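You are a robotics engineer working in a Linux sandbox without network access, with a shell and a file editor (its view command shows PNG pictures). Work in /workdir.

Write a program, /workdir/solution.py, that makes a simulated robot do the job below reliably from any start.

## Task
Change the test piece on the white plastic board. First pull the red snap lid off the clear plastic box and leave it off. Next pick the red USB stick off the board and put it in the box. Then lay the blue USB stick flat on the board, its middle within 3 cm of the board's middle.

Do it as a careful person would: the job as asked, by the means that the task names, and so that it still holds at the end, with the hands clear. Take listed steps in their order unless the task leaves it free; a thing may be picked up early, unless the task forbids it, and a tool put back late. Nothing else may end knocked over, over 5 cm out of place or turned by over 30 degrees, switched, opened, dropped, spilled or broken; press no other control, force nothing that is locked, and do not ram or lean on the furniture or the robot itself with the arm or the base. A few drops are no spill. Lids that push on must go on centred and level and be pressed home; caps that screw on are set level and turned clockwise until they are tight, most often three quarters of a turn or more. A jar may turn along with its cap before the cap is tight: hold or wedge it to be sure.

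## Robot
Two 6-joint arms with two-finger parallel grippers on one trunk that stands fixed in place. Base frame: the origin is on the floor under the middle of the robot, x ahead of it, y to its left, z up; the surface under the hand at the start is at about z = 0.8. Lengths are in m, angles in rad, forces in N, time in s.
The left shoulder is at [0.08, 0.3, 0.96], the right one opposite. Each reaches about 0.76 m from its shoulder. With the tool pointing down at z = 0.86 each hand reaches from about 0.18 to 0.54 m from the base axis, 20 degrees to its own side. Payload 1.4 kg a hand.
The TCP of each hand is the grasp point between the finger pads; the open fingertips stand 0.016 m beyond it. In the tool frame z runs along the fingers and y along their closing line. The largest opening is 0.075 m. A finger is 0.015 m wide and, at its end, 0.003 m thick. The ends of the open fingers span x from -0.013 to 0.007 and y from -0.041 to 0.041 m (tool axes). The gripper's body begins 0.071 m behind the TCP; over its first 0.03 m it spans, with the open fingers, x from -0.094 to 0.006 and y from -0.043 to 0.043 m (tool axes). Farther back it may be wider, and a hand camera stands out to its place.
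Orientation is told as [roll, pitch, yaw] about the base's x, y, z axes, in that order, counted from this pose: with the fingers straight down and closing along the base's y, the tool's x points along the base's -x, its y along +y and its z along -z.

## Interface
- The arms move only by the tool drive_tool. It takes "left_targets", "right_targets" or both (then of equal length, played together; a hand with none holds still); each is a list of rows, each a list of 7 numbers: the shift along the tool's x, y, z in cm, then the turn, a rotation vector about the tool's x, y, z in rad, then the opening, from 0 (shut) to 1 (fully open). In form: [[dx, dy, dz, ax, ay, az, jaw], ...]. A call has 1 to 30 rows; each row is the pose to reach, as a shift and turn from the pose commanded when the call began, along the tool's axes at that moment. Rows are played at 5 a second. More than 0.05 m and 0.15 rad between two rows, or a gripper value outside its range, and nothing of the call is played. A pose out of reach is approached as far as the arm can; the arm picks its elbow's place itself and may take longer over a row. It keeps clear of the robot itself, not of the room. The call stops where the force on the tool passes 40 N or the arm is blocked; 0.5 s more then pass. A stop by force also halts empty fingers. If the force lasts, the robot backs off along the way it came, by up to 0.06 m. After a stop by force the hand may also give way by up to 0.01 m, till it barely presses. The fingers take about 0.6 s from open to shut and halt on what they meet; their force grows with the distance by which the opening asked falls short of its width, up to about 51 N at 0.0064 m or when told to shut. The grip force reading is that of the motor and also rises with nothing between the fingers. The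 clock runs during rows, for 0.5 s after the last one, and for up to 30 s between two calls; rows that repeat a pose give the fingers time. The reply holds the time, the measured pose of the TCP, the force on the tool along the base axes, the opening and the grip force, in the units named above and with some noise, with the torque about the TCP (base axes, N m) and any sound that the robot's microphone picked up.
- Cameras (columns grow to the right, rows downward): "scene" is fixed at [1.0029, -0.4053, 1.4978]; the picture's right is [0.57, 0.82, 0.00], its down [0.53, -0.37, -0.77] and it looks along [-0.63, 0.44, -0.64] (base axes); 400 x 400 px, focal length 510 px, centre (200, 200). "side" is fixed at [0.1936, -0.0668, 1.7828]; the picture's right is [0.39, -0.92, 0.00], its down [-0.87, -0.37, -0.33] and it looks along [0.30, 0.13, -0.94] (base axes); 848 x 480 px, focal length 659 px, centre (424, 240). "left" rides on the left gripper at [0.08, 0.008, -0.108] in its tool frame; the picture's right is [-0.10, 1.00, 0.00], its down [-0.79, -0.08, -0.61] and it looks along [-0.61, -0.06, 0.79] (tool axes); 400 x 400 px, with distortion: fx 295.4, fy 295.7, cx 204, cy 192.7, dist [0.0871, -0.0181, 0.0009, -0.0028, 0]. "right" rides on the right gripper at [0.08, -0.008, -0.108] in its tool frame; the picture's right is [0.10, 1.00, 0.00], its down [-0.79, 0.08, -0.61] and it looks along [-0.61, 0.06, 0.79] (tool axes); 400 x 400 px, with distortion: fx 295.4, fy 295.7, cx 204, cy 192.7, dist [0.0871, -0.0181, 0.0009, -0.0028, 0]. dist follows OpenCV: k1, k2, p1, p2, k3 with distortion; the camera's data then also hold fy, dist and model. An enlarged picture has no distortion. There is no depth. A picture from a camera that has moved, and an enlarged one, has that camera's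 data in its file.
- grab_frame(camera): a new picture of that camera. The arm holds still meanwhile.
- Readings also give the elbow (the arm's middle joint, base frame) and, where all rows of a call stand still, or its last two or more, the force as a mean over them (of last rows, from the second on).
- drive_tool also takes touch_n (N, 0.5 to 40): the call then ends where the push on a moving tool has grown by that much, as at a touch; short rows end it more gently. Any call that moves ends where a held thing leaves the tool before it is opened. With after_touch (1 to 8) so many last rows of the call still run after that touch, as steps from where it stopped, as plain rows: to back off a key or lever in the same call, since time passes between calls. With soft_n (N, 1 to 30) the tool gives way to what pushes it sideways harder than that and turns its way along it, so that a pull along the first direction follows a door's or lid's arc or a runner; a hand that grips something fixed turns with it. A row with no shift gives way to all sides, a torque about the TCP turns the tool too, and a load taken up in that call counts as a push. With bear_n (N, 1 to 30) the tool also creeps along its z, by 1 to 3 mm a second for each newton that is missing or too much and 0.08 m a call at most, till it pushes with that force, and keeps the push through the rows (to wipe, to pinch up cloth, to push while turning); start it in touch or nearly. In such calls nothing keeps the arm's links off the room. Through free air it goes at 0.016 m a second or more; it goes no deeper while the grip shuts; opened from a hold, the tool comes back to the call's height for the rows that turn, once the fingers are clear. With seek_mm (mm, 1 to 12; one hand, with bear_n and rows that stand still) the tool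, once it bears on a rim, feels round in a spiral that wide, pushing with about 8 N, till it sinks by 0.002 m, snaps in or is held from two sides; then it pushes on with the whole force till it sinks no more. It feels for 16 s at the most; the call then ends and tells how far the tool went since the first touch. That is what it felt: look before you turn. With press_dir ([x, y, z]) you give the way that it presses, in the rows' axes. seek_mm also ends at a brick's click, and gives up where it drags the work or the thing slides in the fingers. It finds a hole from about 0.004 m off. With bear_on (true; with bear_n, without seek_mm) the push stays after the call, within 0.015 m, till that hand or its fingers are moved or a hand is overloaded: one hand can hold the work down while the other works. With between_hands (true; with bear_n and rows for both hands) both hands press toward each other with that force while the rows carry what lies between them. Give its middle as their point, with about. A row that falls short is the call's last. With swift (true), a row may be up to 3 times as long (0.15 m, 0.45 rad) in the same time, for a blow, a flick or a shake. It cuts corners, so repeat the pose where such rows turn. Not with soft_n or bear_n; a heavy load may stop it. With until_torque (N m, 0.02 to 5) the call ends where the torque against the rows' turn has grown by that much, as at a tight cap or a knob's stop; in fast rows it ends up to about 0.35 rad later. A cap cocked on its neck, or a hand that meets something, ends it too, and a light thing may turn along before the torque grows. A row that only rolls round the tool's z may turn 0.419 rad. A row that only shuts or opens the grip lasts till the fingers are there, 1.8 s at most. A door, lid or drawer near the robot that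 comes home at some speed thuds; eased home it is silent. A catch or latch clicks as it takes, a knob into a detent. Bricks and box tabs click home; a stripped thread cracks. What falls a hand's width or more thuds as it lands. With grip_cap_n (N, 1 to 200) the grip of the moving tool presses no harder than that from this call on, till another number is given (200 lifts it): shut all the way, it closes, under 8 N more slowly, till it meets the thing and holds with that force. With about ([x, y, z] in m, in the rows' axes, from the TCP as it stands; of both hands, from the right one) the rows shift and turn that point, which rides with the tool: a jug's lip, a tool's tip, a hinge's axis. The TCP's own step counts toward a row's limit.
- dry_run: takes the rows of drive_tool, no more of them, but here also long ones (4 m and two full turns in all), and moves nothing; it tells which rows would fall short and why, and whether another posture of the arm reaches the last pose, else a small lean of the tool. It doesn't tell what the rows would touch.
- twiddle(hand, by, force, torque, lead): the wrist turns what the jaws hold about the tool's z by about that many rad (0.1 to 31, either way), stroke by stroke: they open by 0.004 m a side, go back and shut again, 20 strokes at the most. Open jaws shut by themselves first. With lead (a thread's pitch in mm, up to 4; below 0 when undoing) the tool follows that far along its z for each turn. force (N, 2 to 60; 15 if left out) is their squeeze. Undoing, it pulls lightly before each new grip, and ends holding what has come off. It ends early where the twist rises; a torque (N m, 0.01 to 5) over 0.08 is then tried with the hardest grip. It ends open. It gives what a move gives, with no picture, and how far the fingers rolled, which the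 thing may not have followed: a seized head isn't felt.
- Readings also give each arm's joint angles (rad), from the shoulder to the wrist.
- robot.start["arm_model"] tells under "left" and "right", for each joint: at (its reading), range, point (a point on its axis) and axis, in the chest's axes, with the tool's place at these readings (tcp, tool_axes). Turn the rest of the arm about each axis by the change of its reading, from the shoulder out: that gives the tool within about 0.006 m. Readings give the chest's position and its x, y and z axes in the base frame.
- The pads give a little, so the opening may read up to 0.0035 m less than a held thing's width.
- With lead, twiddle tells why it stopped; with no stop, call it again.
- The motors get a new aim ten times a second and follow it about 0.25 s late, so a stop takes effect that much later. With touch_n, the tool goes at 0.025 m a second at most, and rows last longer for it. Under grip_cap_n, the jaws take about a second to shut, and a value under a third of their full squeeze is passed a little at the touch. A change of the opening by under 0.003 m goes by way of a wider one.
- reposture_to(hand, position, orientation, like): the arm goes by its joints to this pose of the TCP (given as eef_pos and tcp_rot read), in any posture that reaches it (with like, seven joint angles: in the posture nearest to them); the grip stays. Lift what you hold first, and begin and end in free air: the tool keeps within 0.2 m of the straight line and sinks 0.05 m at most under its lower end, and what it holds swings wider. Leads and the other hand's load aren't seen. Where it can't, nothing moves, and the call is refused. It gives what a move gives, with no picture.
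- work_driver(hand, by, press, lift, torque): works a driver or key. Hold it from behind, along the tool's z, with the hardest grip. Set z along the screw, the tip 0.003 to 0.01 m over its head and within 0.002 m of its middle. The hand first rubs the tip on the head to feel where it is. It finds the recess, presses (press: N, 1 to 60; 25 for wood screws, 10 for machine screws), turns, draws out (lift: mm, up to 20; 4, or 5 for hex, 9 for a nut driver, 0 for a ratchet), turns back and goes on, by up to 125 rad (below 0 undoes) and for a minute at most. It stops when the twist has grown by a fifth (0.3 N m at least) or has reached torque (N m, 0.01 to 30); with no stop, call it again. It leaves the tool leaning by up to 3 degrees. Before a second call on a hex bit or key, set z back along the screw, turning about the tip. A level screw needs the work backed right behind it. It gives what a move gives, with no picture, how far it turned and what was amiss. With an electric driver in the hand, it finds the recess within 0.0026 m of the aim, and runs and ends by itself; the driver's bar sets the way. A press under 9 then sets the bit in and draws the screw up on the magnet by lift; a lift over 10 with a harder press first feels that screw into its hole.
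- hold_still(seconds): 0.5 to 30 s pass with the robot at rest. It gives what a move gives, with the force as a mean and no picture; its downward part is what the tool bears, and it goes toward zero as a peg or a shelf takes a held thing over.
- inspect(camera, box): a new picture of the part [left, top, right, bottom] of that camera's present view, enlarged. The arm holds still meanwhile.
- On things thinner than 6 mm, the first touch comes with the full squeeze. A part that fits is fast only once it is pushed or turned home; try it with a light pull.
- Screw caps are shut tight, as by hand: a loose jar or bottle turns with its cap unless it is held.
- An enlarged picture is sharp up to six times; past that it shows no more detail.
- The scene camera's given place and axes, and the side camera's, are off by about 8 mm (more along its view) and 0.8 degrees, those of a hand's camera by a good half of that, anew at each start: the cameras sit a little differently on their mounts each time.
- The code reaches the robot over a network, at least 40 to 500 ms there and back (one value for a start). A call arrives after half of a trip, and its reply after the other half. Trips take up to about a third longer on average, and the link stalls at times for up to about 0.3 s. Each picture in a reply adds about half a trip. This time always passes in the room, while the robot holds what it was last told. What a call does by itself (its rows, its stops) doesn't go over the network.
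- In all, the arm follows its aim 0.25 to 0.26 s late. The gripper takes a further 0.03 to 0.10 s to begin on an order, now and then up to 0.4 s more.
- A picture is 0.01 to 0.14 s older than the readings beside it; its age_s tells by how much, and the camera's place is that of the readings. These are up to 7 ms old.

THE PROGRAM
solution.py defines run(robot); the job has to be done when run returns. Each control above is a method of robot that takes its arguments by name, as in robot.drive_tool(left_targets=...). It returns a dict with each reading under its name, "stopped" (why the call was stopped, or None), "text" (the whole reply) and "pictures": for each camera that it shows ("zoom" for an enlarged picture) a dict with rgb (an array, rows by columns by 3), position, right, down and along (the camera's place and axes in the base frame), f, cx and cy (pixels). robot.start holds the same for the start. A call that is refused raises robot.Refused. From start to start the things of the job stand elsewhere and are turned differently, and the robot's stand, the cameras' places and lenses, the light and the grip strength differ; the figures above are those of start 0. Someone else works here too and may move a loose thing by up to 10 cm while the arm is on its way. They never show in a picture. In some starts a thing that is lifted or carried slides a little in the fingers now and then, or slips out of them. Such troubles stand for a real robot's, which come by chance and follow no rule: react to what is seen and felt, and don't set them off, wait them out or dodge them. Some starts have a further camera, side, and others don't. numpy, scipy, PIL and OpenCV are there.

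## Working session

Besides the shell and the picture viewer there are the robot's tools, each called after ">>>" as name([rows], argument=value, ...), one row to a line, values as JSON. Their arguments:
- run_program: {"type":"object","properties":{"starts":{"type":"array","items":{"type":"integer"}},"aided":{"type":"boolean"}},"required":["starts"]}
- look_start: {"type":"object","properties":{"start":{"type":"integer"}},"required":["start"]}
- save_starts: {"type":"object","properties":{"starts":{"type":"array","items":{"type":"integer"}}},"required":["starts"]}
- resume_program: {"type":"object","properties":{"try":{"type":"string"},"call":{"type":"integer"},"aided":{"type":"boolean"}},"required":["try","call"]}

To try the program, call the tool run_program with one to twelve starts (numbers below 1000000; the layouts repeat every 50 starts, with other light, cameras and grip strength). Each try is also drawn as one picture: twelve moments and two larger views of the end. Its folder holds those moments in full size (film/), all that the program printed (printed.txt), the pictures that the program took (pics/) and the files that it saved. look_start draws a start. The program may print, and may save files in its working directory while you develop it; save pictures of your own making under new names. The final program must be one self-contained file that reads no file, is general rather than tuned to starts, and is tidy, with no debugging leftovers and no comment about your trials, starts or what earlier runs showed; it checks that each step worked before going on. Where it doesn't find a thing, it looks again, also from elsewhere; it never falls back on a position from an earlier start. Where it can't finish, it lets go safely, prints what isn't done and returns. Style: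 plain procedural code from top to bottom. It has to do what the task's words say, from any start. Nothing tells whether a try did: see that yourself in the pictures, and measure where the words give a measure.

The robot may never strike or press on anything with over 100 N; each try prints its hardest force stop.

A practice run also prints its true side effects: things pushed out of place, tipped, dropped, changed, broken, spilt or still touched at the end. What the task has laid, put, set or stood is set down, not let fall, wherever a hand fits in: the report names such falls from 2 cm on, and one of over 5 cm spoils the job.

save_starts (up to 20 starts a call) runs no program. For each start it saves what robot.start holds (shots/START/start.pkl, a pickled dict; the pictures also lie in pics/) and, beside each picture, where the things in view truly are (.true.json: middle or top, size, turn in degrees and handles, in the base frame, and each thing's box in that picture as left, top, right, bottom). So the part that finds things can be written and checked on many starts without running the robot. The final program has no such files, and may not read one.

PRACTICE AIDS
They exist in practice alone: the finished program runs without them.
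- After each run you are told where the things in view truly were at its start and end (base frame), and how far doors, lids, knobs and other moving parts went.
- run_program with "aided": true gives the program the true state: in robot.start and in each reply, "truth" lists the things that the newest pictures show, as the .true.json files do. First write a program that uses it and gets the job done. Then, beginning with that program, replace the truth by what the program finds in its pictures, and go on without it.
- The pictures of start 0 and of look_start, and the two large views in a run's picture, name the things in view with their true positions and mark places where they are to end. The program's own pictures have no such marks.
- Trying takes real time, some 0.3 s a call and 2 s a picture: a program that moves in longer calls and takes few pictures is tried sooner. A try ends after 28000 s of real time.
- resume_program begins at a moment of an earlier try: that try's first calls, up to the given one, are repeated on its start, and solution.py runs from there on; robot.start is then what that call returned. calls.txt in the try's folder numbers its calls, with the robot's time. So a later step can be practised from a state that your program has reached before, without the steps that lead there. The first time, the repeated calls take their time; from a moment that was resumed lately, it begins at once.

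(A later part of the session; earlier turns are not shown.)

```bash
cd /workdir && cat src/c_task.py
```

```text
# ---------------------------------------------------------------- poses

# Grips, in the frame of the box. RIM pinches the lid's raised rim and WALL the open box's wall,
# both with the right hand; UNDERSIDE takes the narrow foot of the box with the left.
RIM = tool((-0.043, 0.03, 0.082), yaw=90)
WALL = frame((-0.040, 0.0, 0.060), pitch=-4) @ tool((0, 0, 0), yaw=90)
UNDERSIDE = tool((0, 0.030, 0.005), -125, -90) @ frame((0.007, 0, -0.016))
# Where the box is held, tilted, while the lid is pulled off.
BETWEEN_HANDS = frame((0.38, -0.05, 1.005), roll=50) @ frame(-RIM[:3, 3])
# Slants of a hand at a stick, and what they cost: the flatter it lies, the less its camera sees.
PITCHES = {-22: 0.0, -10: 0.12, -34: 0.12, -44: 0.6}
# Height of the box's frame for a lid that lies on the table.
LOOSE_LID = TABLE - 0.043
PARK = {hand: tool((0.27, 0.55 * SIDE[hand], 0.99), -5) for hand in HANDS}
LOOKOUTS = [(hand, tool((x, y * SIDE[hand], 1.03), pitch, yaw * SIDE[hand]))
            for x, y, pitch, yaw in ((0.30, 0.18, 0, -10), (0.40, 0.36, 10, -80), (0.36, 0.38, 0, 10), (0.42, 0.14, -15, -20))
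            for hand in HANDS]


def leaned(hand, goal, axis=None, pivot=None):
    """The pose, leaned outward about a point as far as the arm needs to reach it."""
    pivot = goal[:3, 3] if pivot is None else pivot
    if axis is None:
        out = pivot[:2] - (0.06, 0.3 * SIDE[hand])
        axis = np.array([out[1], -out[0], 0]) / length(out)
    for angle in np.radians(np.arange(0, 46, 3)):
        lean = np.eye(4)
        lean[:3, :3] = turn_matrix(angle * axis)
        T = frame(pivot) @ lean @ frame(-pivot) @ goal
        if solve(hand, T)[1] > 0.04:
            return T
    return goal


def level(T, z=TABLE):
    return frame((*T[:2, 3], z), yaw=heading(T))


def apart(A, B):
    return length(A[:2, 3] - B[:2, 3])


def turn_between(A, B):
    return length(turn_vector(A[:3, :3].T @ B[:3, :3]))


def holds(hand):
    return state["jaw"][hand] == 0 and gap(hand) > 0.003


def rise(hand, z=0.94):
    """Go straight up out of the clutter, then on to height z."""
    if pose(hand)[2, 3] < 0.885:
        move(hand, leaned(hand, at_height(pose(hand), 0.895)), 0.012)
    if pose(hand)[2, 3] < z - 0.01:
        move(hand, leaned(hand, at_height(pose(hand), z)))


def park(hand):
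    if length(pose(hand)[:3, 3] - PARK[hand][:3, 3]) > 0.04:
        rise(hand)
        travel(hand, PARK[hand])


def set_down(hand, goal, opening):
    """Lower what the hand holds till it stands, let go and rise; tells whether it was held to the end."""
    if holds(hand):
        settle(hand, raised(goal, 0.03))
    if holds(hand):
        lower(hand, goal, 0.008, 0.03)
    held = holds(hand)
    set_jaw(hand, opening)
    move(hand, raised(pose(hand), 0.035), 0.012)
    rise(hand)
    return held


def best(hand, options):
    """(score, pose) of the best of these (cost, pose) options that the hand reaches; (-inf, None) if none."""
    top = (-np.inf, None)
    for cost, T in sorted(options, key=lambda option: option[0]):
        if 0.3 - cost <= top[0]:
            break
        spare = min(0.3, slack(hand, [T, raised(T, 0.05)]))
        if spare > 0.05 and spare - cost > top[0]:
            top = (spare - cost, T)
    return top


def outside_box(box, points):
    """Level distance of points from the box's wall at its mouth; below 0 inside."""
    beyond = np.abs(apply(inv(box), points)[..., :2]) - (0.019, 0.055)
    return np.linalg.norm(np.maximum(beyond, 0), axis=-1) + np.minimum(beyond.max(-1), 0) - 0.022


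def scrape(goal, opening, box):
    """How far the gripper would cut into the wall of the open box at this pose."""
    points = [(x, side * (opening / 2 + 0.003 + 0.28 * back), 0.016 - back)
              for back in np.arange(0, 0.1, 0.0125) for x in (0.006, -0.007 - back) for side in (-1, 1)]
    points = apply(goal, points + [(x, y, -0.09) for x in (0.04, 0.07, 0.1) for y in (-0.025, 0.025)])
    points = points[points[:, 2] < box[2, 3] + 0.063]
    distance = outside_box(box, points)
    if outside_box(box, goal[:3, 3]) > 0:
        return max(0.0, 0.008 - distance.min())
    return max(0.0, distance[distance < 0.03].max() + 0.002)


def grasps(hand, stick):
    """Ways to take a stick by the sides of its body; those like one that has just missed cost more."""
    missed = [goal for by, goal in state["missed"] if by == hand and apart(goal, stick) < 0.04]
    options = []
    for pitch, cost in PITCHES.items():
        for twist in (0, 15, -15, 28, -28):
            for end in (1, -1):
                T = stick @ tool((0, 0, 0.017), pitch, end * 90 + twist)
                again = sum(0.25 if turn_between(T, goal) < 0.15 else 0.08 for goal in missed)
                options.append((cost + (twist / 42) ** 2 + again + 15 * scrape(T, 0.04, state["box"]), T))
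    return options


def drops(box):
    """Ways to reach down to the bottom of the box."""
    options = []
    for pitch in (-22, -34):
        for yaw in (0, 12, -12, 25, -25, 45, -45, 70, -70, 90):
            for end in (1, -1):
                for back in (0, 0.02):
                    T = box @ tool((0, -end * back, 0.02), pitch, end * 90 + yaw)
                    options.append((PITCHES[pitch] + abs(yaw) / 200 + back + 15 * scrape(T, 0.029, box), T))
    return options


def lays(spot):
    """Ways to lay a stick on a spot."""
    options = []
    for pitch, cost in PITCHES.items():
        for yaw in range(-90, 91, 30):
            T = tool(spot[:3, 3] + (0, 0, 0.017), pitch, yaw)
            options.append((cost + 15 * scrape(T, 0.029, state["box"]), T))
    return options


# ---------------------------------------------------------------- looking

def take_in(camera, picture):
    """Prepare a picture. Where a hand's camera really sits is learnt from how it sees the empty fingers."""
    if camera not in HANDS:
        return prepare(picture)
    mounts = state["mounts"][camera]
    if len(mounts) < 5 and not holds(camera):
        plain = prepare(picture)
        T, quality = fit(plain, -plain["light"], lambda eye: finger_outline(gap(camera)), pose(camera),
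                         [0.004] * 3 + [0] * 3, 0.4)
        if quality > 0.9:
            mounts.append(-(inv(pose(camera)) @ T)[:3, 3])
    return prepare(picture, pose(camera), gap(camera), np.median(mounts, 0) if mounts else np.zeros(3))


def look(camera):
    return take_in(camera, call("grab_frame", camera=camera)["pictures"][camera])


def survey():
    """Pictures of the fixed cameras, with the arms out of the way."""
    for hand in HANDS:
        park(hand)
    return [look(camera) for camera in ("side", "scene") if camera in state["robot"].start["pictures"]]


def strongest(found, least):
    quality, thing = max(found, key=lambda hit: hit[0], default=(0.0, None))
    return thing if quality >= least else None


def search(find, pictures):
    """The best hit of `find` in these pictures; while there is no clear one, the hands look from elsewhere."""
    found = [hit for picture in pictures for hit in find(picture)]
    for hand, lookout in LOOKOUTS:
        if strongest(found, 0.7) is not None:
            break
        travel(hand, leaned(hand, lookout))
        found += find(look(hand))
        park(hand)
    return strongest(found, 0.4)


def off_board(place):
    """Distance of a place from the board's edge; below 0 on the board."""
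    return np.abs((inv(state["board"]) @ place)[:2, 3]).max() - 0.165


def ground(place):
    return BOARD_TOP if off_board(place) < 0 else TABLE


def sticks(picture, colour):
    """Sticks of a colour, each at the height of what it lies on."""
    found = []
    for base in (TABLE, BOARD_TOP):
        found += [(quality, T) for quality, T in find_sticks(picture, colour, base)
                  if ground(T) == base or abs(off_board(T)) < 0.02]
    return found


def clutter(pictures, place, half_width, half_length):
    """Share of a patch of the table that isn't seen to be bare, by the picture that shows it best."""
    x, y = np.meshgrid(np.arange(-half_width, half_width, 0.004), np.arange(-half_length, half_length, 0.004))
    shares = []
    for picture in pictures:
        pixels = project(picture, apply(place, np.dstack([x, y, 0 * x])))
        light, red, blue, clear = (sample(picture[channel], pixels) for channel in ("light", "red", "blue", "clear"))
        shares.append(1 - np.mean((clear > 0.99) & (light > -0.55) & (red < 0.2) & (blue < 0.2)))
    return min(shares)


def approach(hand, thing, find, plan, heights, back=0.0):
    """Bring the hand to the last of these heights over its goal at a thing, looking at each height.

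    plan(thing) gives the goal; the looks are taken from `back` behind it. Where the thing is no
    longer in its place, the hand backs off and looks anew. Returns the thing and the goal, or None.
    """
    for _ in range(4):
        goal = plan(thing)
        if goal is None:
            break
        vantage = shifted(goal, thing[:3, 3] - apply(goal, (-0.025, 0, 0.19)))
        travel(hand, leaned(hand, vantage, pivot=thing[:3, 3]))
        expected = thing
        thing = strongest([(quality - apart(T, expected), T) for quality, T in find(look(hand), expected)], 0.45)
        goal = None if thing is None else plan(thing)
        if goal is None:
            break
        if turn_between(goal, vantage) > 0.6 or apart(thing, expected) > 0.07:
            continue
        for height in heights:
            settle(hand, leaned(hand, shifted(goal, (*back * goal[:2, 0], height))))
            seen = strongest([hit for hit in find(look(hand), thing) if apart(hit[1], thing) < 0.03], 0.5)
            if seen is None:
                break
            change = min((T @ inv(thing) for T in (seen, seen @ frame(yaw=180))), key=lambda T: abs(heading(T)))
            if abs(heading(change)) > 20:
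                break
            thing, goal = seen, change @ goal
        else:
            settle(hand, leaned(hand, raised(goal, heights[-1])))
            return thing, goal
        rise(hand)
    return None


# ---------------------------------------------------------------- the lid

def reach_over(box, grip):
    """The right hand's pose for a grip on the box's near side, leaned across the box if it stands far off."""
    return raised(leaned("right", raised(box @ grip, 0.025), -box[:3, 1]), -0.025)


def pinches_rim():
    return holds("right") and 0.006 < gap("right") < 0.016


def grips_underside():
    return holds("left") and gap("left") > 0.066


def lift_closed_box():
    """Pinch the lid's rim and hold the box up, tilted, in front of the left hand."""
    pictures = survey()
    box = search(find_lids, pictures)
    if box is None:
        return
    set_jaw("right", 0.04)
    pictures.append(look("right"))
    reached = approach("right", level(box), lambda picture, near: find_lids(picture),
                       lambda box: reach_over(box, RIM), (0.06, 0.025))
    if reached is None:
        return
    box, goal = reached
    if "home" not in state:
        state.update(home=level(box), box=level(box), table=pictures)
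    if lower("right", goal, 0.008, 0.025) < 0.018:
        set_jaw("right", 0)
    if pinches_rim():
        move("right", leaned("right", shifted(pose("right"), (-0.01, 0, 0.05))), 0.012)
    if pinches_rim():
        travel("right", BETWEEN_HANDS @ RIM, 0.018)
        settle("right", BETWEEN_HANDS @ RIM)
    else:
        set_jaw("right", 0.04)


def see_underside(box, shift, turn):
    """Where the held box is according to the left hand's camera; None if it doesn't show."""
    picture = look("left")

    def near(guess, shift, turn):
        return fit(picture, picture["red"], underside_outline, guess, [shift] * 3 + [turn] * 3, 0.12)[::-1]

    found = [near(box, shift, turn)]
    if strongest(found, 0.8) is None:
        found += [near(box @ frame((x, y, 0)), 0.012, 0.07) for x in (0, -0.025, 0.025) for y in (-0.025, -0.05, 0.025)]
    return strongest(found, 0.7)


def grip_underside():
    """Slide the left hand's open fingers along both sides of the box's foot, which they barely span, and shut."""
    box = pose("right") @ inv(RIM)
    set_jaw("left", OPENING)
    travel("left", box @ frame((0, 0.115, -0.02)) @ UNDERSIDE)
    for step, away in enumerate((0.075, 0.042, 0.042, 0.042, 0.042, 0.042)):
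        box = see_underside(box, *((0.012, 0.07) if step == 0 else (0.007, 0.05) if step == 1 else (0.005, 0.04)))
        if box is None or not pinches_rim():
            return
        goal = box @ frame((0, away, 0)) @ UNDERSIDE
        miss = inv(goal) @ pose("left")
        if abs(miss[1, 3]) < 0.001 and length(miss[:3, 3]) < 0.0025 and length(turn_vector(miss[:3, :3])) < 0.03:
            break
        move("left", goal, 0.012)
    for _ in range(3):
        move("left", box @ UNDERSIDE, 0.006)
        seen = see_underside(box, 0.004, 0.04)
        box = box if seen is None else seen
        if length((inv(box @ UNDERSIDE) @ pose("left"))[:3, 3]) < 0.004:
            break
    set_jaw("left", 0)


def withdraw_left():
    """Open the left hand and draw it out from under the box."""
    box = pose("left") @ inv(UNDERSIDE)
    set_jaw("left", OPENING)
    if apart(box, BETWEEN_HANDS) < 0.1:
        move("left", box @ frame((0, 0.03, -0.012)) @ UNDERSIDE, 0.008)
        move("left", box @ frame((0, 0.12, -0.015)) @ UNDERSIDE)


def pinch_held_rim():
    """Take the lid's rim anew while the left hand holds the box."""
    box = pose("left") @ state["in left"]
    set_jaw("right", 0.04)
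    for height in (0.05, 0.025, 0.0):
        settle("right", box @ frame((0, 0, height)) @ RIM)
        picture = look("right")
        T, quality = fit(picture, picture["red"], lid_outline, box, [0.006] * 3 + [0.05] * 3, 0.25)
        box = T if quality > 0.7 else box
    move("right", box @ frame((0, 0, -0.004)) @ RIM, 0.006)
    set_jaw("right", 0)


def pull_lid():
    """Draw the hands apart; tells whether the lid came off."""
    up = (pose("right") @ inv(RIM))[:3, 2]
    begin = pose("right")[:3, 3] - pose("left")[:3, 3]
    for _ in range(9):
        reply = call("drive_tool", right_targets=rows("right", [shifted(pose("right"), 0.006 * up)]),
                     left_targets=rows("left", [shifted(pose("left"), -0.006 * up)]))
        both = pinches_rim() and grips_underside()
        if "pop" in reply["text"] or both and (pose("right")[:3, 3] - pose("left")[:3, 3] - begin) @ up > 0.045:
            move("right", shifted(pose("right"), 0.03 * up))
            return True
        if reply["stopped"] or not both:
            break
    return False


def open_box():
    """Get the lid into the right hand and the box into the left."""
    for _ in range(6):
        if not holds("right"):
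            if grips_underside():
                pinch_held_rim()
            else:
                lift_closed_box()
        if pinches_rim() and not grips_underside():
            grip_underside()
            state["in left"] = inv(pose("left")) @ pose("right") @ inv(RIM)
        if pinches_rim() and grips_underside() and pull_lid():
            return True
        if not grips_underside():
            withdraw_left()
        elif not pinches_rim():
            set_jaw("right", 0.04)
    return False


def pinch_fallen(thing, find, grip, depth):
    """Take up the lid or the open box where it has fallen, by whichever long side the right hand reaches."""
    def plan(thing):
        sides = sorted((thing, thing @ frame(yaw=180)), key=lambda side: abs(heading(side)))
        goals = [raised(leaned("right", raised(side @ grip, 0.04)), -0.04) for side in sides]
        return next((goal for goal in goals if slack("right", [goal]) > 0), None)

    set_jaw("right", 0.04)
    reached = approach("right", thing, find, plan, (0.04,), 0.03)
    if reached is not None and lower("right", reached[1], 0.008, depth) < 0.018:
        set_jaw("right", 0)
        if not holds("right") or gap("right") > 0.016:
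            set_jaw("right", 0.04)
    rise("right", 0.92)


def lay_lid_aside():
    """Set the lid down on a bare part of the table, to the right of the box's place; fetch it if it falls on the way."""
    home = state["home"]
    options = []
    for x in np.arange(0.32, 0.53, 0.02):
        for y in np.arange(-0.56, -0.2, 0.02):
            spot = frame((x, y, TABLE), yaw=-20)
            if outside_box(home, spot[:3, 3]) > 0.13:
                cost = 30 * clutter(state["table"], spot, 0.085, 0.12) + length((x - 0.4, y - home[1, 3] + 0.26))
                options.append((cost, at_height(spot, LOOSE_LID) @ RIM))
    goal = best("right", options)[1]
    waiting = pose("left")
    aside = raised(forward("left", joints("left") + (0.5, 0, 0, 0, 0, 0, 0))[0], 0.02)
    lid = level(pose("right") @ inv(RIM), LOOSE_LID)
    for _ in range(3):
        if not holds("right"):
            move("left", aside)
            pinch_fallen(lid, lambda picture, near: find_lids(picture, LOOSE_LID), RIM, 0.025)
        if holds("right"):
            travel("right", leaned("right", at_height(goal, 0.93)), 0.02)
            lid = level(pose("right") @ inv(RIM), LOOSE_LID)
            if holds("right") or apart(pose("right"), goal) < 0.05:
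                set_down("right", goal, 0.05)
                break
    if apart(pose("left"), waiting) > 0.02:
        settle("left", waiting)


def pinches_wall():
    return holds("right") and gap("right") < 0.014


def hand_over_box():
    """Pass the open box from the left hand to the right, which takes it by the wall."""
    box = pose("left") @ state["in left"]
    for depth in (0.0, 0.008, 0.016):
        set_jaw("right", 0.05)
        if not grips_underside():
            break
        (move if depth else travel)("right", box @ frame((0, 0, 0.07)) @ WALL)
        settle("right", box @ frame((0, 0, 0.035)) @ WALL)
        move("right", box @ frame((0, 0, -depth)) @ WALL, 0.008)
        set_jaw("right", 0)
        if pinches_wall():
            break
    if pinches_wall() or not grips_underside():
        withdraw_left()
        travel("left", PARK["left"])


def stand_box(grip):
    """Stand the box that the right hand holds in its old place, a little clear of a stick beside it.

    Tells whether it was held to the end.
    """
    home = state["home"]
    blue = strongest([hit for picture in state["table"] for hit in sticks(picture, "blue")], 0.5)
    room = 0.025 if blue is None else 0.095 + (inv(home) @ blue)[0, 3]
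    home = home @ frame((np.clip(room, -0.02 if home[0, 3] > 0.52 else 0.0, 0.025), 0, 0))
    goal = reach_over(home, grip)
    travel("right", leaned("right", raised(goal, 0.065), -home[:3, 1]), 0.02)
    state["box"] = home
    return set_down("right", goal, 0.03)


def boxes(picture):
    """The open box, near where it was last seen or else anywhere round there."""
    found = find_open_box(picture, state["box"], 0.13, 30)
    return found if strongest(found, 0.75) is not None else find_open_box(picture, state["box"], 0.24, 90)


def fallen_boxes(picture, near, reach):
    """(quality, (way of lying, frame)) of the open box for each way that it can lie."""
    return [(quality, (rest, level(T, ground(T)))) for rest in RESTS
            for quality, T in find_open_box(picture, near, reach, 180 if rest in ("side", "end") else 90, rest)]


def fallen_box():
    """How the open box lies after a fall, and where according to the right hand's camera; (None, None) if unseen."""
    near = frame((*(state["box"][:2, 3] + BETWEEN_HANDS[:2, 3]) / 2, TABLE))
    pictures = survey()
    hit = search(lambda picture: fallen_boxes(picture, near, 0.22), pictures)
    if hit is None:
        return None, None
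    box = hit[1]
    set_jaw("right", OPENING)
    travel("right", leaned("right", tool(box[:3, 3] + (-0.01, 0, 0.25)), pivot=box[:3, 3]))
    close = fallen_boxes(look("right"), box, 0.06)
    found = close + [hit for picture in pictures for hit in fallen_boxes(picture, box, 0.06)]
    return strongest([(sum(quality for quality, other in found if other[0] == hit[0]), hit)
                      for certainty, hit in close if certainty > 0.5], 0) or (None, None)


def tip_upright(box, height):
    """Push the box that lies on its side or end over by its upper rim, with the fingers shut."""
    way = apply(box, [(-0.07, 0, height + 0.045), (-0.07, 0, height - 0.012), (0.06, 0, height + 0.006)])
    paths = [[leaned("right", tool(point, -22, yaw)) for point in way] for yaw in (0, 30, -30, 60)]
    over, behind, beyond = max(paths, key=lambda path: slack("right", path))
    set_jaw("right", 0)
    travel("right", over)
    if lower("right", behind, 0.03, 0.0) < 0.01:
        move("right", beyond, 0.015)
    rise("right", pose("right")[2, 3] + 0.04)
    set_jaw("right", 0.04)


def put_box_back():
    """Stand the open box in its place; if it falls, turn it upright and fetch it. Tells whether it stands upright."""
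    rest = None
    for _ in range(6):
        if not pinches_wall():
            rest, box = fallen_box()
            if rest in ("side", "end"):
                tip_upright(box, 0.089 if rest == "side" else 0.155)
            elif rest == "upright":
                state["box"] = box
                pinch_fallen(box, lambda picture, near: find_open_box(picture, level(near), 0.12, 30), WALL, 0.004)
        if pinches_wall() and stand_box(WALL):
            return search(boxes, survey()) is not None
    return rest == "upright"


def take_lid_off():
    if not open_box():
        return False
    lay_lid_aside()
    hand_over_box()
    return not holds("left") and put_box_back()


# ---------------------------------------------------------------- the sticks

def pick(hand, colour, stick):
    """Take a stick and lift it; returns where this hand found it, or None."""
    set_jaw(hand, 0.04)
    reached = approach(hand, level(stick, ground(stick)), lambda picture, near: sticks(picture, colour),
                       lambda stick: best(hand, grasps(hand, stick))[1], (0.07, 0.025))
    if reached is None:
        return None
    stick, goal = reached
    lower(hand, goal, 0.008, 0.03)
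    set_jaw(hand, 0)
    if not holds(hand) or gap(hand) > 0.026:
        set_jaw(hand, 0.04)
    rise(hand, 0.91)
    return stick if holds(hand) else None


def lay(hand, spot):
    goal = best(hand, lays(spot))[1]
    if goal is None:
        return False
    travel(hand, leaned(hand, at_height(goal, 0.91)))
    return set_down(hand, goal, 0.029)


def put_in_box(hand):
    reached = approach(hand, state["box"], lambda picture, near: find_open_box(picture, near, 0.12, 30),
                       lambda box: best(hand, drops(box))[1] if holds(hand) else None, (0.075,), 0.045)
    return reached is not None and set_down(hand, reached[1], 0.029)


def relay_spot(pictures):
    """A bare, flat spot that both hands reach."""
    options = []
    for x in np.arange(0.30, 0.47, 0.02):
        for y in np.arange(-0.14, 0.17, 0.02):
            spot = frame((x, y, ground(frame((x, y, 0)))))
            tight = max(0, 0.05 - abs(off_board(spot))) + max(0, 0.07 - outside_box(state["box"], spot[:3, 3]))
            options.append((10 * tight + 10 * clutter(pictures, spot, 0.055, 0.045) + length((x - 0.34, y)), spot))
    for _, spot in sorted(options, key=lambda option: option[0]):
        if all(slack(hand, [spot @ tool((0, 0, 0.05), -22)]) > 0.1 for hand in HANDS):
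            return spot
    return frame((0.34, 0.0, TABLE))


def carry(colour, stick, goals, deliver, pictures):
    """Take a stick to its goal, or to where the other hand can take it on; tells whether it was set down at the goal."""
    ways = {hand: best(hand, grasps(hand, stick)) for hand in HANDS}
    picks = {hand: ways[hand][0] for hand in HANDS}
    puts = {hand: best(hand, goals)[0] - 0.2 * state["undelivered"].count(hand) for hand in HANDS}
    hand = max(HANDS, key=lambda hand: min(picks[hand], puts[hand]))
    direct = min(picks[hand], puts[hand]) > min(max(picks.values()), max(puts.values())) - 0.15
    if not direct:
        hand = max(HANDS, key=picks.get)
    taken = pick(hand, colour, stick)
    if taken is None:
        state["missed"].append((hand, stick if ways[hand][1] is None else ways[hand][1]))
        return False
    if direct and deliver(hand, taken):
        return True
    if holds(hand):
        if direct:
            state["undelivered"].append(hand)
        spot = relay_spot(pictures)
        travel(hand, leaned(hand, tool((*spot[:2, 3], 0.91), -22)))
        set_down(hand, spot @ tool((0, 0, 0.017), -22), 0.029)
    return False


def search_stick(colour, pictures):
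    """Places where the hand found nothing to take count for less."""
    return search(lambda picture: [(quality - 0.15 * sum(apart(T, place) < 0.03 for _, place in state["missed"]), T)
                                   for quality, T in sticks(picture, colour)], pictures)


def search_pair(colour, find_goal, pictures):
    """A stick and its goal from one picture, so that the camera's own error drops out."""
    def find(picture):
        goals = find_goal(picture)
        return [(min(quality, 1.0) * min(certainty, 1.0) + 0.01 * certainty, (stick, goal))
                for quality, stick in sticks(picture, colour) for certainty, goal in goals]
    return search(find, pictures)


def put_red_in_box():
    state.update(missed=[], undelivered=[])
    for _ in range(8):
        pictures = survey()
        box, stick = search(boxes, pictures), search_stick("red", pictures)
        if box is None or stick is None:
            continue
        state["box"] = level(box)
        pair = search_pair("red", boxes, pictures) if outside_box(box, stick[:3, 3]) < 0.05 else None
        if pair is not None and outside_box(pair[1], pair[0][:3, 3]) < 0:
            return True
        carry("red", stick, drops(state["box"]), lambda hand, taken: put_in_box(hand), pictures)
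    return False


def boards(picture):
    return find_board(picture, state["board"])


def lay_blue_on_board():
    state.update(missed=[], undelivered=[])
    laid = False
    for attempt in range(9):
        pictures = survey()
        board, stick = search(boards, pictures), search_stick("blue", pictures)
        if board is None or stick is None:
            continue
        state["board"] = board
        pair = search_pair("blue", boards, pictures) if apart(stick, board) < 0.12 else None
        miss = None
        if pair is not None:
            miss = apply(pair[0], (0, 0.007, 0))[:2] - pair[1][:2, 3]
            if laid and length(miss) < (0.014 if attempt < 5 else 0.022):
                return True

        def deliver(hand, taken):
            if miss is None or apart(taken, stick) > 0.04:
                return lay(hand, board)
            return lay(hand, frame((*(taken[:2, 3] - miss), BOARD_TOP)))

        laid = carry("blue", stick, lays(board), deliver, pictures)
    return False


# ---------------------------------------------------------------- the job

def find_workplace():
    """Learn the hands' cameras and find the board, which is where the red stick lies."""
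    for hand, lookout in LOOKOUTS:
        if not state["mounts"][hand]:
            travel(hand, leaned(hand, lookout))
            look(hand)
            park(hand)
    pictures = survey()
    red = search(lambda picture: find_sticks(picture, "red", BOARD_TOP), pictures)
    state["board"] = None if red is None else search(lambda picture: find_board(picture, red), pictures)
    return state["board"] is not None


def let_go():
    """Set down whatever is still held and clear the hands."""
    if grips_underside():
        if not holds("right"):
            move("left", raised(pose("left"), -0.025), 0.006)
        withdraw_left()
    for hand in HANDS:
        if hand == "right" and pinches_rim():
            stand_box(RIM)
        elif holds(hand):
            lower(hand, at_height(pose(hand), TABLE + 0.06), 0.05, 0.05)
            set_jaw(hand, gap(hand) + 0.012)
        park(hand)


def run(robot):
    state.clear()
    state.update(robot=robot, now=dict(robot.start), jaw={hand: 1.0 for hand in HANDS},
                 mounts={hand: [] for hand in HANDS})
    steps = [(find_workplace, "find the board with the red stick"),
             (take_lid_off, "take the lid off the box"),
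             (put_red_in_box, "put the red stick in the box"),
             (lay_blue_on_board, "lay the blue stick on the board")]
    try:
        for hand in HANDS:
            take_in(hand, robot.start["pictures"][hand])
        while steps and steps[0][0]():
            steps.pop(0)
    except robot.Refused as refusal:
        print("A move was refused:", refusal)
    let_go()
    print("Not done: " + "; ".join(text for _, text in steps) if steps else "Done.")
```

```bash
cd /workdir && cat src/b_vision.py
```

```text
# ---------------------------------------------------------------- pictures

def project(picture, points):
    """Pixels of points given in the base frame."""
    points = np.asarray(points) - picture["position"]
    depth = np.maximum(points @ picture["along"], 0.01)
    x, y = points @ picture["right"] / depth, points @ picture["down"] / depth
    if picture.get("dist") is not None:
        k1, k2, p1, p2 = picture["dist"][:4]
        r2 = np.minimum(x * x + y * y, 2.0)
        k = 1 + k1 * r2 + k2 * r2 * r2
        x, y = x * k + 2 * p1 * x * y + p2 * (r2 + 2 * x * x), y * k + p1 * (r2 + 2 * y * y) + 2 * p2 * x * y
    return np.stack([picture["cx"] + picture["f"] * x, picture["cy"] + picture.get("fy", picture["f"]) * y], -1)


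def sample(image, pixels):
    """Values of an image at pixels of any array shape."""
    flat = np.clip(pixels, -9999, 9999).astype(np.float32).reshape(-1, pixels.shape[-2], 2)
    values = cv2.remap(image, flat, None, cv2.INTER_LINEAR, borderMode=cv2.BORDER_REPLICATE)
    return values.reshape(pixels.shape[:-1] + image.shape[2:])


def in_view(picture, pixels):
    """Which pixels lie in the picture and aren't hidden by the camera's own gripper."""
    return sample(picture["clear"], pixels[None])[0] > 0.99


def prepare(picture, hand_pose=None, opening=OPENING, mount=(0, 0, 0)):
    """Add the channels used below to a picture, and mask the gripper of a hand's camera."""
    picture = dict(picture)
    rgb = cv2.GaussianBlur(picture["rgb"].astype(np.float32), (0, 0), 0.7) + 6
    clear = np.zeros(rgb.shape[:2], np.float32)
    clear[2:-2, 2:-2] = 1
    if hand_pose is not None:
        picture["position"] = picture["position"] + hand_pose[:3, :3] @ mount
        parts = [[(x, y, z) for x in (-0.1, 0.008) for y in (-0.055, 0.055) for z in (-0.061, -0.09)]]
        for side in (-1, 1):
            parts.append([(x, side * (opening / 2 + y), z)
                          for far, thick, z in ((-0.008, 0.004, 0.017), (-0.1, 0.023, -0.045), (-0.1, 0.023, -0.07))
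                          for x in (far, 0.006) for y in (0, thick)])
        for part in parts:
            hull = cv2.convexHull(np.round(project(picture, apply(hand_pose, part))).astype(np.int32))
            cv2.fillConvexPoly(clear, hull, 0)
    brightness = rgb.mean(2)
    seen = (clear > 0) & (rgb.max(2) < 258) & (rgb.min(2) > 0.6 * rgb.max(2))
    white = np.ones(3)
    if seen.sum() > 500:
        white = np.median(rgb[seen & (brightness >= np.percentile(brightness[seen], 65))], axis=0)
    red, green, blue = np.moveaxis(np.log(rgb / white.astype(np.float32)), 2, 0)
    picture.update(clear=clear, light=(red + green + blue) / 3, hue=green - blue,
                   red=red - np.maximum(green, blue), blue=blue - np.maximum(red, green))
    return picture


# ---------------------------------------------------------------- fitting outlines

def changed(T, points, changes):
    """Points of the frame T after each of several small shifts and turns (rows of 6) of it."""
    turns = Rotation.from_rotvec(changes[:, 3:]).as_matrix()
    return apply(T, points @ turns.transpose(0, 2, 1) + changes[:, None, :3])


def edge_normals(picture, T, points, tangents):
    """Pixels of outline points and the outline's normals there, pointing outward."""
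    pixels = project(picture, apply(T, points))
    along = project(picture, apply(T, points + 0.001 * tangents)) - pixels
    along /= np.linalg.norm(along, axis=1, keepdims=True) + 1e-9
    return pixels, np.column_stack([-along[:, 1], along[:, 0]])


def share_in_view(picture, T, outline):
    points = outline(apply(inv(T), picture["position"]))[0]
    return float(in_view(picture, project(picture, apply(T, points))).mean())


def fit(picture, image, outline, guess, spread, contrast, search=True):
    """Fit a thing's outline to the edges where `image` falls by about `contrast` or more.

    outline(eye) gives points and tangents in the thing's frame, counter-clockwise as seen
    from the eye. `spread` is the doubt about the guess: three shifts (m) and three turns
    (rad) in the thing's frame. Returns the frame and the share of the visible outline that
    lies on an edge.
    """
    spread = np.maximum(spread, 1e-6)
    eye = apply(inv(guess), picture["position"])
    points, tangents = outline(eye)
    change = np.zeros(6)

    def placed(change):
        T = frame(change[:3])
        T[:3, :3] = turn_matrix(change[3:])
        return guess @ T

    if search:
        random = np.random.default_rng(0)
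        scatter = np.diag(spread ** 2)
        for _ in range(9):
            tries = random.multivariate_normal(change, scatter, 700, method="cholesky")
            pixels, normals = edge_normals(picture, placed(change), points, tangents)
            shown = in_view(picture, pixels)
            if shown.sum() < 8:
                return guess, 0.0
            moved = project(picture, changed(guess, points[shown], tries))
            width = np.clip(0.5 * np.median(np.abs(((moved - pixels[shown]) * normals[shown]).sum(2))), 1.5, 7)
            fall = sample(image, moved - width * normals[shown]) - sample(image, moved + width * normals[shown])
            score = (np.tanh(fall / contrast) * sample(picture["clear"], moved)).mean(1)
            best = tries[np.argsort(0.004 * ((tries / spread) ** 2).sum(1) - score)[:35]]
            change = best.mean(0)
            scatter = 0.75 * np.cov(best.T) + 0.25 * scatter
    for reach in (6, 5, 4, 3, 3):
        points, tangents = outline(apply(inv(placed(change)), picture["position"]))
        pixels, normals = edge_normals(picture, placed(change), points, tangents)
        shown = in_view(picture, pixels - 3 * normals) & in_view(picture, pixels + 3 * normals)
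        if shown.sum() < 8:
            return guess, 0.0
        points, pixels, normals = points[shown], pixels[shown], normals[shown]
        offsets = np.arange(-reach, reach + 0.1, 0.25)
        across = pixels[:, None] + offsets[:, None] * normals[:, None]
        fall = sample(image, across - 1.5 * normals[:, None]) - sample(image, across + 1.5 * normals[:, None])
        found, weight = offsets[fall.argmax(1)], np.clip(fall.max(1) / contrast, 0, 1)

        def misses(change):
            moved = project(picture, changed(guess, points, change[None]))[0]
            miss = ((moved - pixels) * normals).sum(1) - found
            return np.r_[weight * np.sign(miss) * np.sqrt(np.log1p(miss ** 2)), 0.7 * change / spread]

        change = least_squares(misses, change, x_scale=spread, max_nfev=12).x
    return placed(change), float(np.mean((np.abs(found) < 1.6) & (weight > 0.5)))


def line(start, end, count):
    points = np.linspace(start, end, count)
    return points, np.tile(np.subtract(end, start) / length(np.subtract(end, start)), (count, 1))


def joined(parts):
    return np.vstack([part[0] for part in parts]), np.vstack([part[1] for part in parts])


def finger_outline(opening):
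    """The fingers' ends as the hand's camera sees them, in the tool frame."""
    parts = []
    for side in (-1, 1):
        inner, outer = side * opening / 2, side * (opening / 2 + 0.003)
        edges = [((0.005, inner + side * 0.0006, 0.016), (0.005, outer - side * 0.0006, 0.016), 4),
                 ((0.005, outer + side * 0.0001, 0.0145), (0.005, outer + side * 0.0022, 0.002), 8),
                 ((-0.012, inner, 0.011), (0.002, inner, 0.016), 8)]
        parts += [line(*((a, b) if side < 0 else (b, a)), count) for a, b, count in edges]
    return joined(parts)


def rounded(half_width, half_length, radius, count=72):
    """Points round a rounded rectangle and the outward directions there."""
    a, b = half_width - radius, half_length - radius
    points, outward = [], []
    for quarter, (x, y) in enumerate(((a, b), (-a, b), (-a, -b), (a, -b))):
        for angle in (quarter + np.linspace(0, 1, 6)) * np.pi / 2:
            outward.append((np.cos(angle), np.sin(angle)))
            points.append(np.add((x, y), np.multiply(radius, outward[-1])))
        run = 2 * (b if quarter % 2 else a)
        steps = max(2, round(count * run / (4 * (half_width + half_length))))
        for share in np.arange(1, steps) / steps:
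            outward.append(outward[-1])
            points.append(points[-1] + np.array([-outward[-1][1], outward[-1][0]]) * run / steps)
    return np.array(points), np.array(outward)


def silhouette(points, outward, profile, eye):
    """Outline of a body with this (outset, height) profile along its edge, as seen from the eye."""
    outset, height = np.array(profile).T
    away = ((eye[:2] - points) * outward).sum(1)
    best = ((outset - away[:, None]) / np.maximum(np.abs(eye[2] - height), 1e-4)).argmax(1)
    turn = 1 if eye[2] > height.mean() else -1
    return (np.column_stack([points + outset[best, None] * outward, height[best]]),
            turn * np.column_stack([-outward[:, 1], outward[:, 0], np.zeros(len(points))]))


def lid_outline(eye):
    """The lid's outline in the frame of the box: origin under its middle, y along it."""
    points, outward = rounded(0.049, 0.085, 0.029)
    skirt = np.abs(points[:, 0]) > 0.029
    parts = [silhouette(points[skirt], outward[skirt], [(0, 0.051), (0, 0.0655), (-0.0024, 0.068)], eye)]
    for end in (-1, 1):
        tab = np.linspace((-0.022, end * 0.085), (0.022, end * 0.085), 8)
        profile = [(0.0007, 0.041), (0.0007, 0.0655), (-0.0024, 0.068)]
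        parts.append(silhouette(tab, np.tile((0.0, end), (8, 1)), profile, eye))
    return joined(parts)


def underside_outline(eye):
    """What shows red from under the box's +y end: the near skirt, and the lid in the box's mouth."""
    points, tangents = lid_outline(eye)
    near = points[:, 1] > 0.03
    mouth, outward = rounded(0.0395, 0.0754, 0.021)
    far = mouth[:, 1] < 0.02
    return joined([(points[near], tangents[near]), silhouette(mouth[far], outward[far], [(0, 0.058)], eye),
                   line((0.022, 0.0846, 0.041), (-0.022, 0.0846, 0.041), 8)])


def stick_outline(eye):
    """The coloured body of a USB stick; its frame lies under the body's middle, y along it."""
    return silhouette(*rounded(0.0097, 0.0215, 0.005, 36), [(0, 0.002), (0, 0.007)], eye)


def box_edges(eye, rest):
    """Points round the mouth and foot of the open box, lying as `rest` tells, and their tangents.

    The tangents are zero where the eye, or each of several, doesn't see the point on the outline.
    """
    points, outward = rounded(0.0445, 0.0805, 0.025, 30)
    mouth, out = np.insert(points, 2, 0.06, 1), np.insert(outward, 2, 0, 1)
    eye = apply(inv(rest), eye)[..., None, :]
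    facing = np.where(((eye - mouth) * (out - (0, 0, 0.14))).sum(-1) > 0, 1, 0)
    sense = np.concatenate([(eye[..., 2] > 0.06) - facing, facing - (eye[..., 2] < 0.002)], -1)
    tangents = np.tile(np.cross((0, 0, 1), out), (2, 1)) @ rest[:3, :3].T
    return apply(rest, np.vstack([mouth, mouth - 0.008 * out - (0, 0, 0.058)])), tangents * sense[..., None]


# ---------------------------------------------------------------- finding things

# The ways the open box can lie. On its side or end, the mouth faces -x.
RESTS = {"upright": frame(),
         "side": frame((0.024, 0, 0), pitch=-81) @ frame((0.036, 0, 0)),
         "end": frame((0.018, 0, 0), pitch=-81) @ frame((0.072, 0, 0), yaw=90),
         "upside down": frame((0, 0, 0.061), pitch=180)}


def top_view(picture, place, half, cell):
    """Pixels of a level square grid about the frame `place`; rows run along its y, columns along its x."""
    ticks = np.arange(-half, half + cell / 2, cell)
    x, y = np.meshgrid(ticks, ticks)
    return project(picture, apply(place, np.dstack([x, y, 0 * x])))


def patches(picture, colour, z, cell, core, least):
    """Patches of a colour, seen as if they lay at height z: (frame with y along it, width, length)."""
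    place, half = frame((0.42, -0.04, z)), 0.6
    mask = (picture[colour] > least) & (picture["clear"] > 0) & (picture["light"] > -2.0)
    if colour == "red":
        mask &= picture["hue"] < 0.25 + 0.15 * picture["red"]
    mask = (sample(mask.astype(np.float32), top_view(picture, place, half, cell)) > 0.5).astype(np.uint8)
    mask[:, :int((0.12 - place[0, 3] + half) / cell)] = 0
    disc = cv2.getStructuringElement(cv2.MORPH_ELLIPSE, (int(core / cell) | 1,) * 2)
    count, labels, boxes, _ = cv2.connectedComponentsWithStats(cv2.dilate(mask, disc))
    found = []
    for label, (left, top, across, down, _) in enumerate(boxes[1:], 1):
        part = np.s_[top:top + down, left:left + across]
        points = cv2.findNonZero(mask[part] * (labels[part] == label))
        (u, v), (width, long), angle = cv2.minAreaRect(points)
        if width > long:
            width, long, angle = long, width, angle + 90
        if len(points) > 0.2 * width * long:
            spot = apply(place, ((left + u) * cell - half, (top + v) * cell - half, 0))
            found.append((frame(spot, yaw=(angle + 90) % 180 - 90), width * cell, long * cell))
    return found


def doubt(picture, shift, turn):
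    """Spread for a fit: a hand's camera also sees the table at a slightly wrong height and tilt."""
    return [shift, shift, 0.007, 0.05, 0.05, turn] if picture.get("dist") is not None else [shift, shift, 0, 0, 0, turn]


def find_lids(picture, base=TABLE):
    """(quality, frame) for each lid in a picture; the frame is that of a box under it at height `base`."""
    found = []
    for place, width, long in patches(picture, "red", base + 0.06, 0.002, 0.004, 0.3):
        if 0.05 < width < 0.15 and 0.08 < long < 0.24:
            whole = long > 0.15
            for yaw in (0,) if whole else (0, 90):
                guess = at_height(place, base) @ frame(yaw=yaw)
                T, quality = fit(picture, picture["red"], lid_outline, guess,
                                 doubt(picture, 0.008 if whole else 0.02, 0.12 if whole else 0.25), 0.25)
                quality *= min(1.0, share_in_view(picture, T, lid_outline) / 0.4)
                found.append((quality, T if abs(heading(T)) <= 90 else T @ frame(yaw=180)))
    return found


def find_sticks(picture, colour, base):
    """(quality, frame) for each USB stick of that colour lying at height `base`.

    The frame's y points to the plug, which is the end that the label lies nearer to.
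    """
    found = []
    for least in (0.35, 0.15):
        for place, width, long in patches(picture, colour, base + 0.005, 0.001, 0.014, least):
            if not (0.011 < width < 0.042 and 0.022 < long < 0.068) or place[0, 3] > 0.8:
                continue
            if any(quality > 0.8 and length(T[:2, 3] - place[:2, 3]) < 0.03 for quality, T in found):
                continue
            size = int(0.016 * picture["f"] / length(place[:3, 3] - picture["position"])) | 1
            filled = cv2.morphologyEx(1 - np.exp(-picture[colour]), cv2.MORPH_CLOSE,
                                      cv2.getStructuringElement(cv2.MORPH_ELLIPSE, (size, size)))
            spread = np.multiply(doubt(picture, 0.004, 0.2), [1, 1.5, 1, 0.3, 0.3, 1])
            T, quality = fit(picture, filled, stick_outline, at_height(place, base), spread, 0.12)
            ends = [top_view(picture, T @ frame((0, end * 0.016, 0.008)), 0.004, 0.001) for end in (1, -1)]
            depth = [sample(picture[colour], end).mean() for end in ends]
            orange = sample(picture["hue"], ends[np.argmax(depth)]).mean() > 0.4 * max(depth)
            if max(depth) > (0.6 if colour == "red" else 0.22) and not orange:
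                quality *= min(1.0, share_in_view(picture, T, stick_outline) / 0.8)
                found.append((quality, T if depth[0] < depth[1] else T @ frame(yaw=180)))
    return found


def find_open_box(picture, near, reach, turn, rest="upright"):
    """[(quality, frame)] of the clear box within `reach` (m) and `turn` (degrees) of the frame `near`.

    It shows a little darker than the table; coloured and black things are left out.
    """
    def outline(eye):
        points, tangents = box_edges(eye, RESTS[rest])
        return points[tangents.any(1)], tangents[tangents.any(1)]

    plain = (picture["red"] < 0.25) & (picture["blue"] < 0.3) & (picture["light"] > -1.0)
    picture = dict(picture, clear=picture["clear"] * cv2.erode(plain.astype(np.float32), np.ones((5, 5))))
    shifts = np.arange(-reach, reach + 0.001, 0.006)
    grid = np.array([(x, y, 0) for x in shifts for y in shifts if np.hypot(x, y) < reach])
    best = (0.2, None)
    for yaw in np.arange(-turn, turn + 1, 6):
        guess = near @ frame(yaw=yaw)
        eyes = apply(inv(guess), picture["position"]) - grid
        points, tangents = box_edges(eyes, RESTS[rest])
        out = np.cross(points - eyes[:, None], tangents)
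        size = np.linalg.norm(out, axis=2)
        out *= 0.005 / (size[:, :, None] + 1e-9)
        inner, outer = (project(picture, apply(guess, points + grid[:, None] + step)) for step in (-out, out))
        shown = sample(picture["clear"], inner) * sample(picture["clear"], outer) * (size > 0)
        rise = np.tanh((sample(picture["light"], outer) - sample(picture["light"], inner)) / 0.08)
        score = (shown * (rise - 0.2)).sum(1) / (shown.sum(1) + 0.3 * (size > 0).sum(1))
        if score.max() > best[0]:
            best = (score.max(), guess @ frame(grid[score.argmax()]))
    if best[1] is None:
        return []
    T, quality = fit(picture, -picture["light"], outline, best[1], doubt(picture, 0.005, 0.06), 0.06)
    return [(float(best[0] + quality / 2), T)]


def find_board(picture, near):
    """[(quality, frame)] of the board, whose middle lies within 0.2 m of the frame `near`.

    It is white on white, so every place and turn is scored by the faint steps in brightness
    along its four edges, and by the black-framed plate in one of its corners.
    """
    cell, side, corner, reach = 0.002, 82, 68, 100

    def window(image, dx, dy):
        x, y = len(image) // 2 + dx, len(image) // 2 + dy
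        return image[y - reach:y + reach + 1, x - reach:x + reach + 1]

    def along(image, axis, count):
        return cv2.blur(image.astype(np.float32), (1, count) if axis else (count, 1))

    best = (-np.inf, None)
    for yaw in np.arange(-45, 45, 1.25):
        place = frame((*near[:2, 3], BOARD_TOP), yaw=yaw)
        pixels = top_view(picture, place, 0.4, cell)
        light = sample(picture["light"], pixels)
        shown = cv2.erode(sample(picture["clear"], pixels), np.ones((5, 5))) > 0.99
        support, bars = [0, 0], []
        for axis in (0, 1):
            smooth = along(light, axis, 9)
            at = {k: np.roll(smooth, -k, axis) for k in (-12, -4, -1, 1, 4, 12)}
            for end in (-1, 1):
                fall = at[-end] - at[end] - 0.25 * np.maximum(at[-4 * end] - at[4 * end], 0)
                step = np.tanh(fall / 0.012) * shown * (at[-4 * end] > -0.7)
                step *= np.where(step < 0, 0.5, np.where(at[12 * end] > -0.8, 1.0, 0.35))
                support[axis] += window(along(step, axis, 2 * side), end * side * axis, end * side * (1 - axis))
                dark = np.minimum((np.roll(light, 3 * end, axis) - light) / 0.4, 1) * shown
                bars.append(np.roll(along(dark, axis, 21), -12 * end, axis))
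        plate = cv2.dilate(np.maximum(np.min(bars, 0), 0), np.ones((5, 5)))
        plate = np.max([window(plate, dx, dy) for dx in (-corner, corner) for dy in (-corner, corner)], 0)
        score = support[0] + support[1] + plate
        row, column = np.unravel_index(score.argmax(), score.shape)
        if score[row, column] > best[0]:
            quality = float(min(support[0][row, column], support[1][row, column]) + 0.5 * plate[row, column])
            best = (score[row, column], (quality, place @ frame(((column - reach) * cell, (row - reach) * cell, 0))))
    return [best[1]]
```

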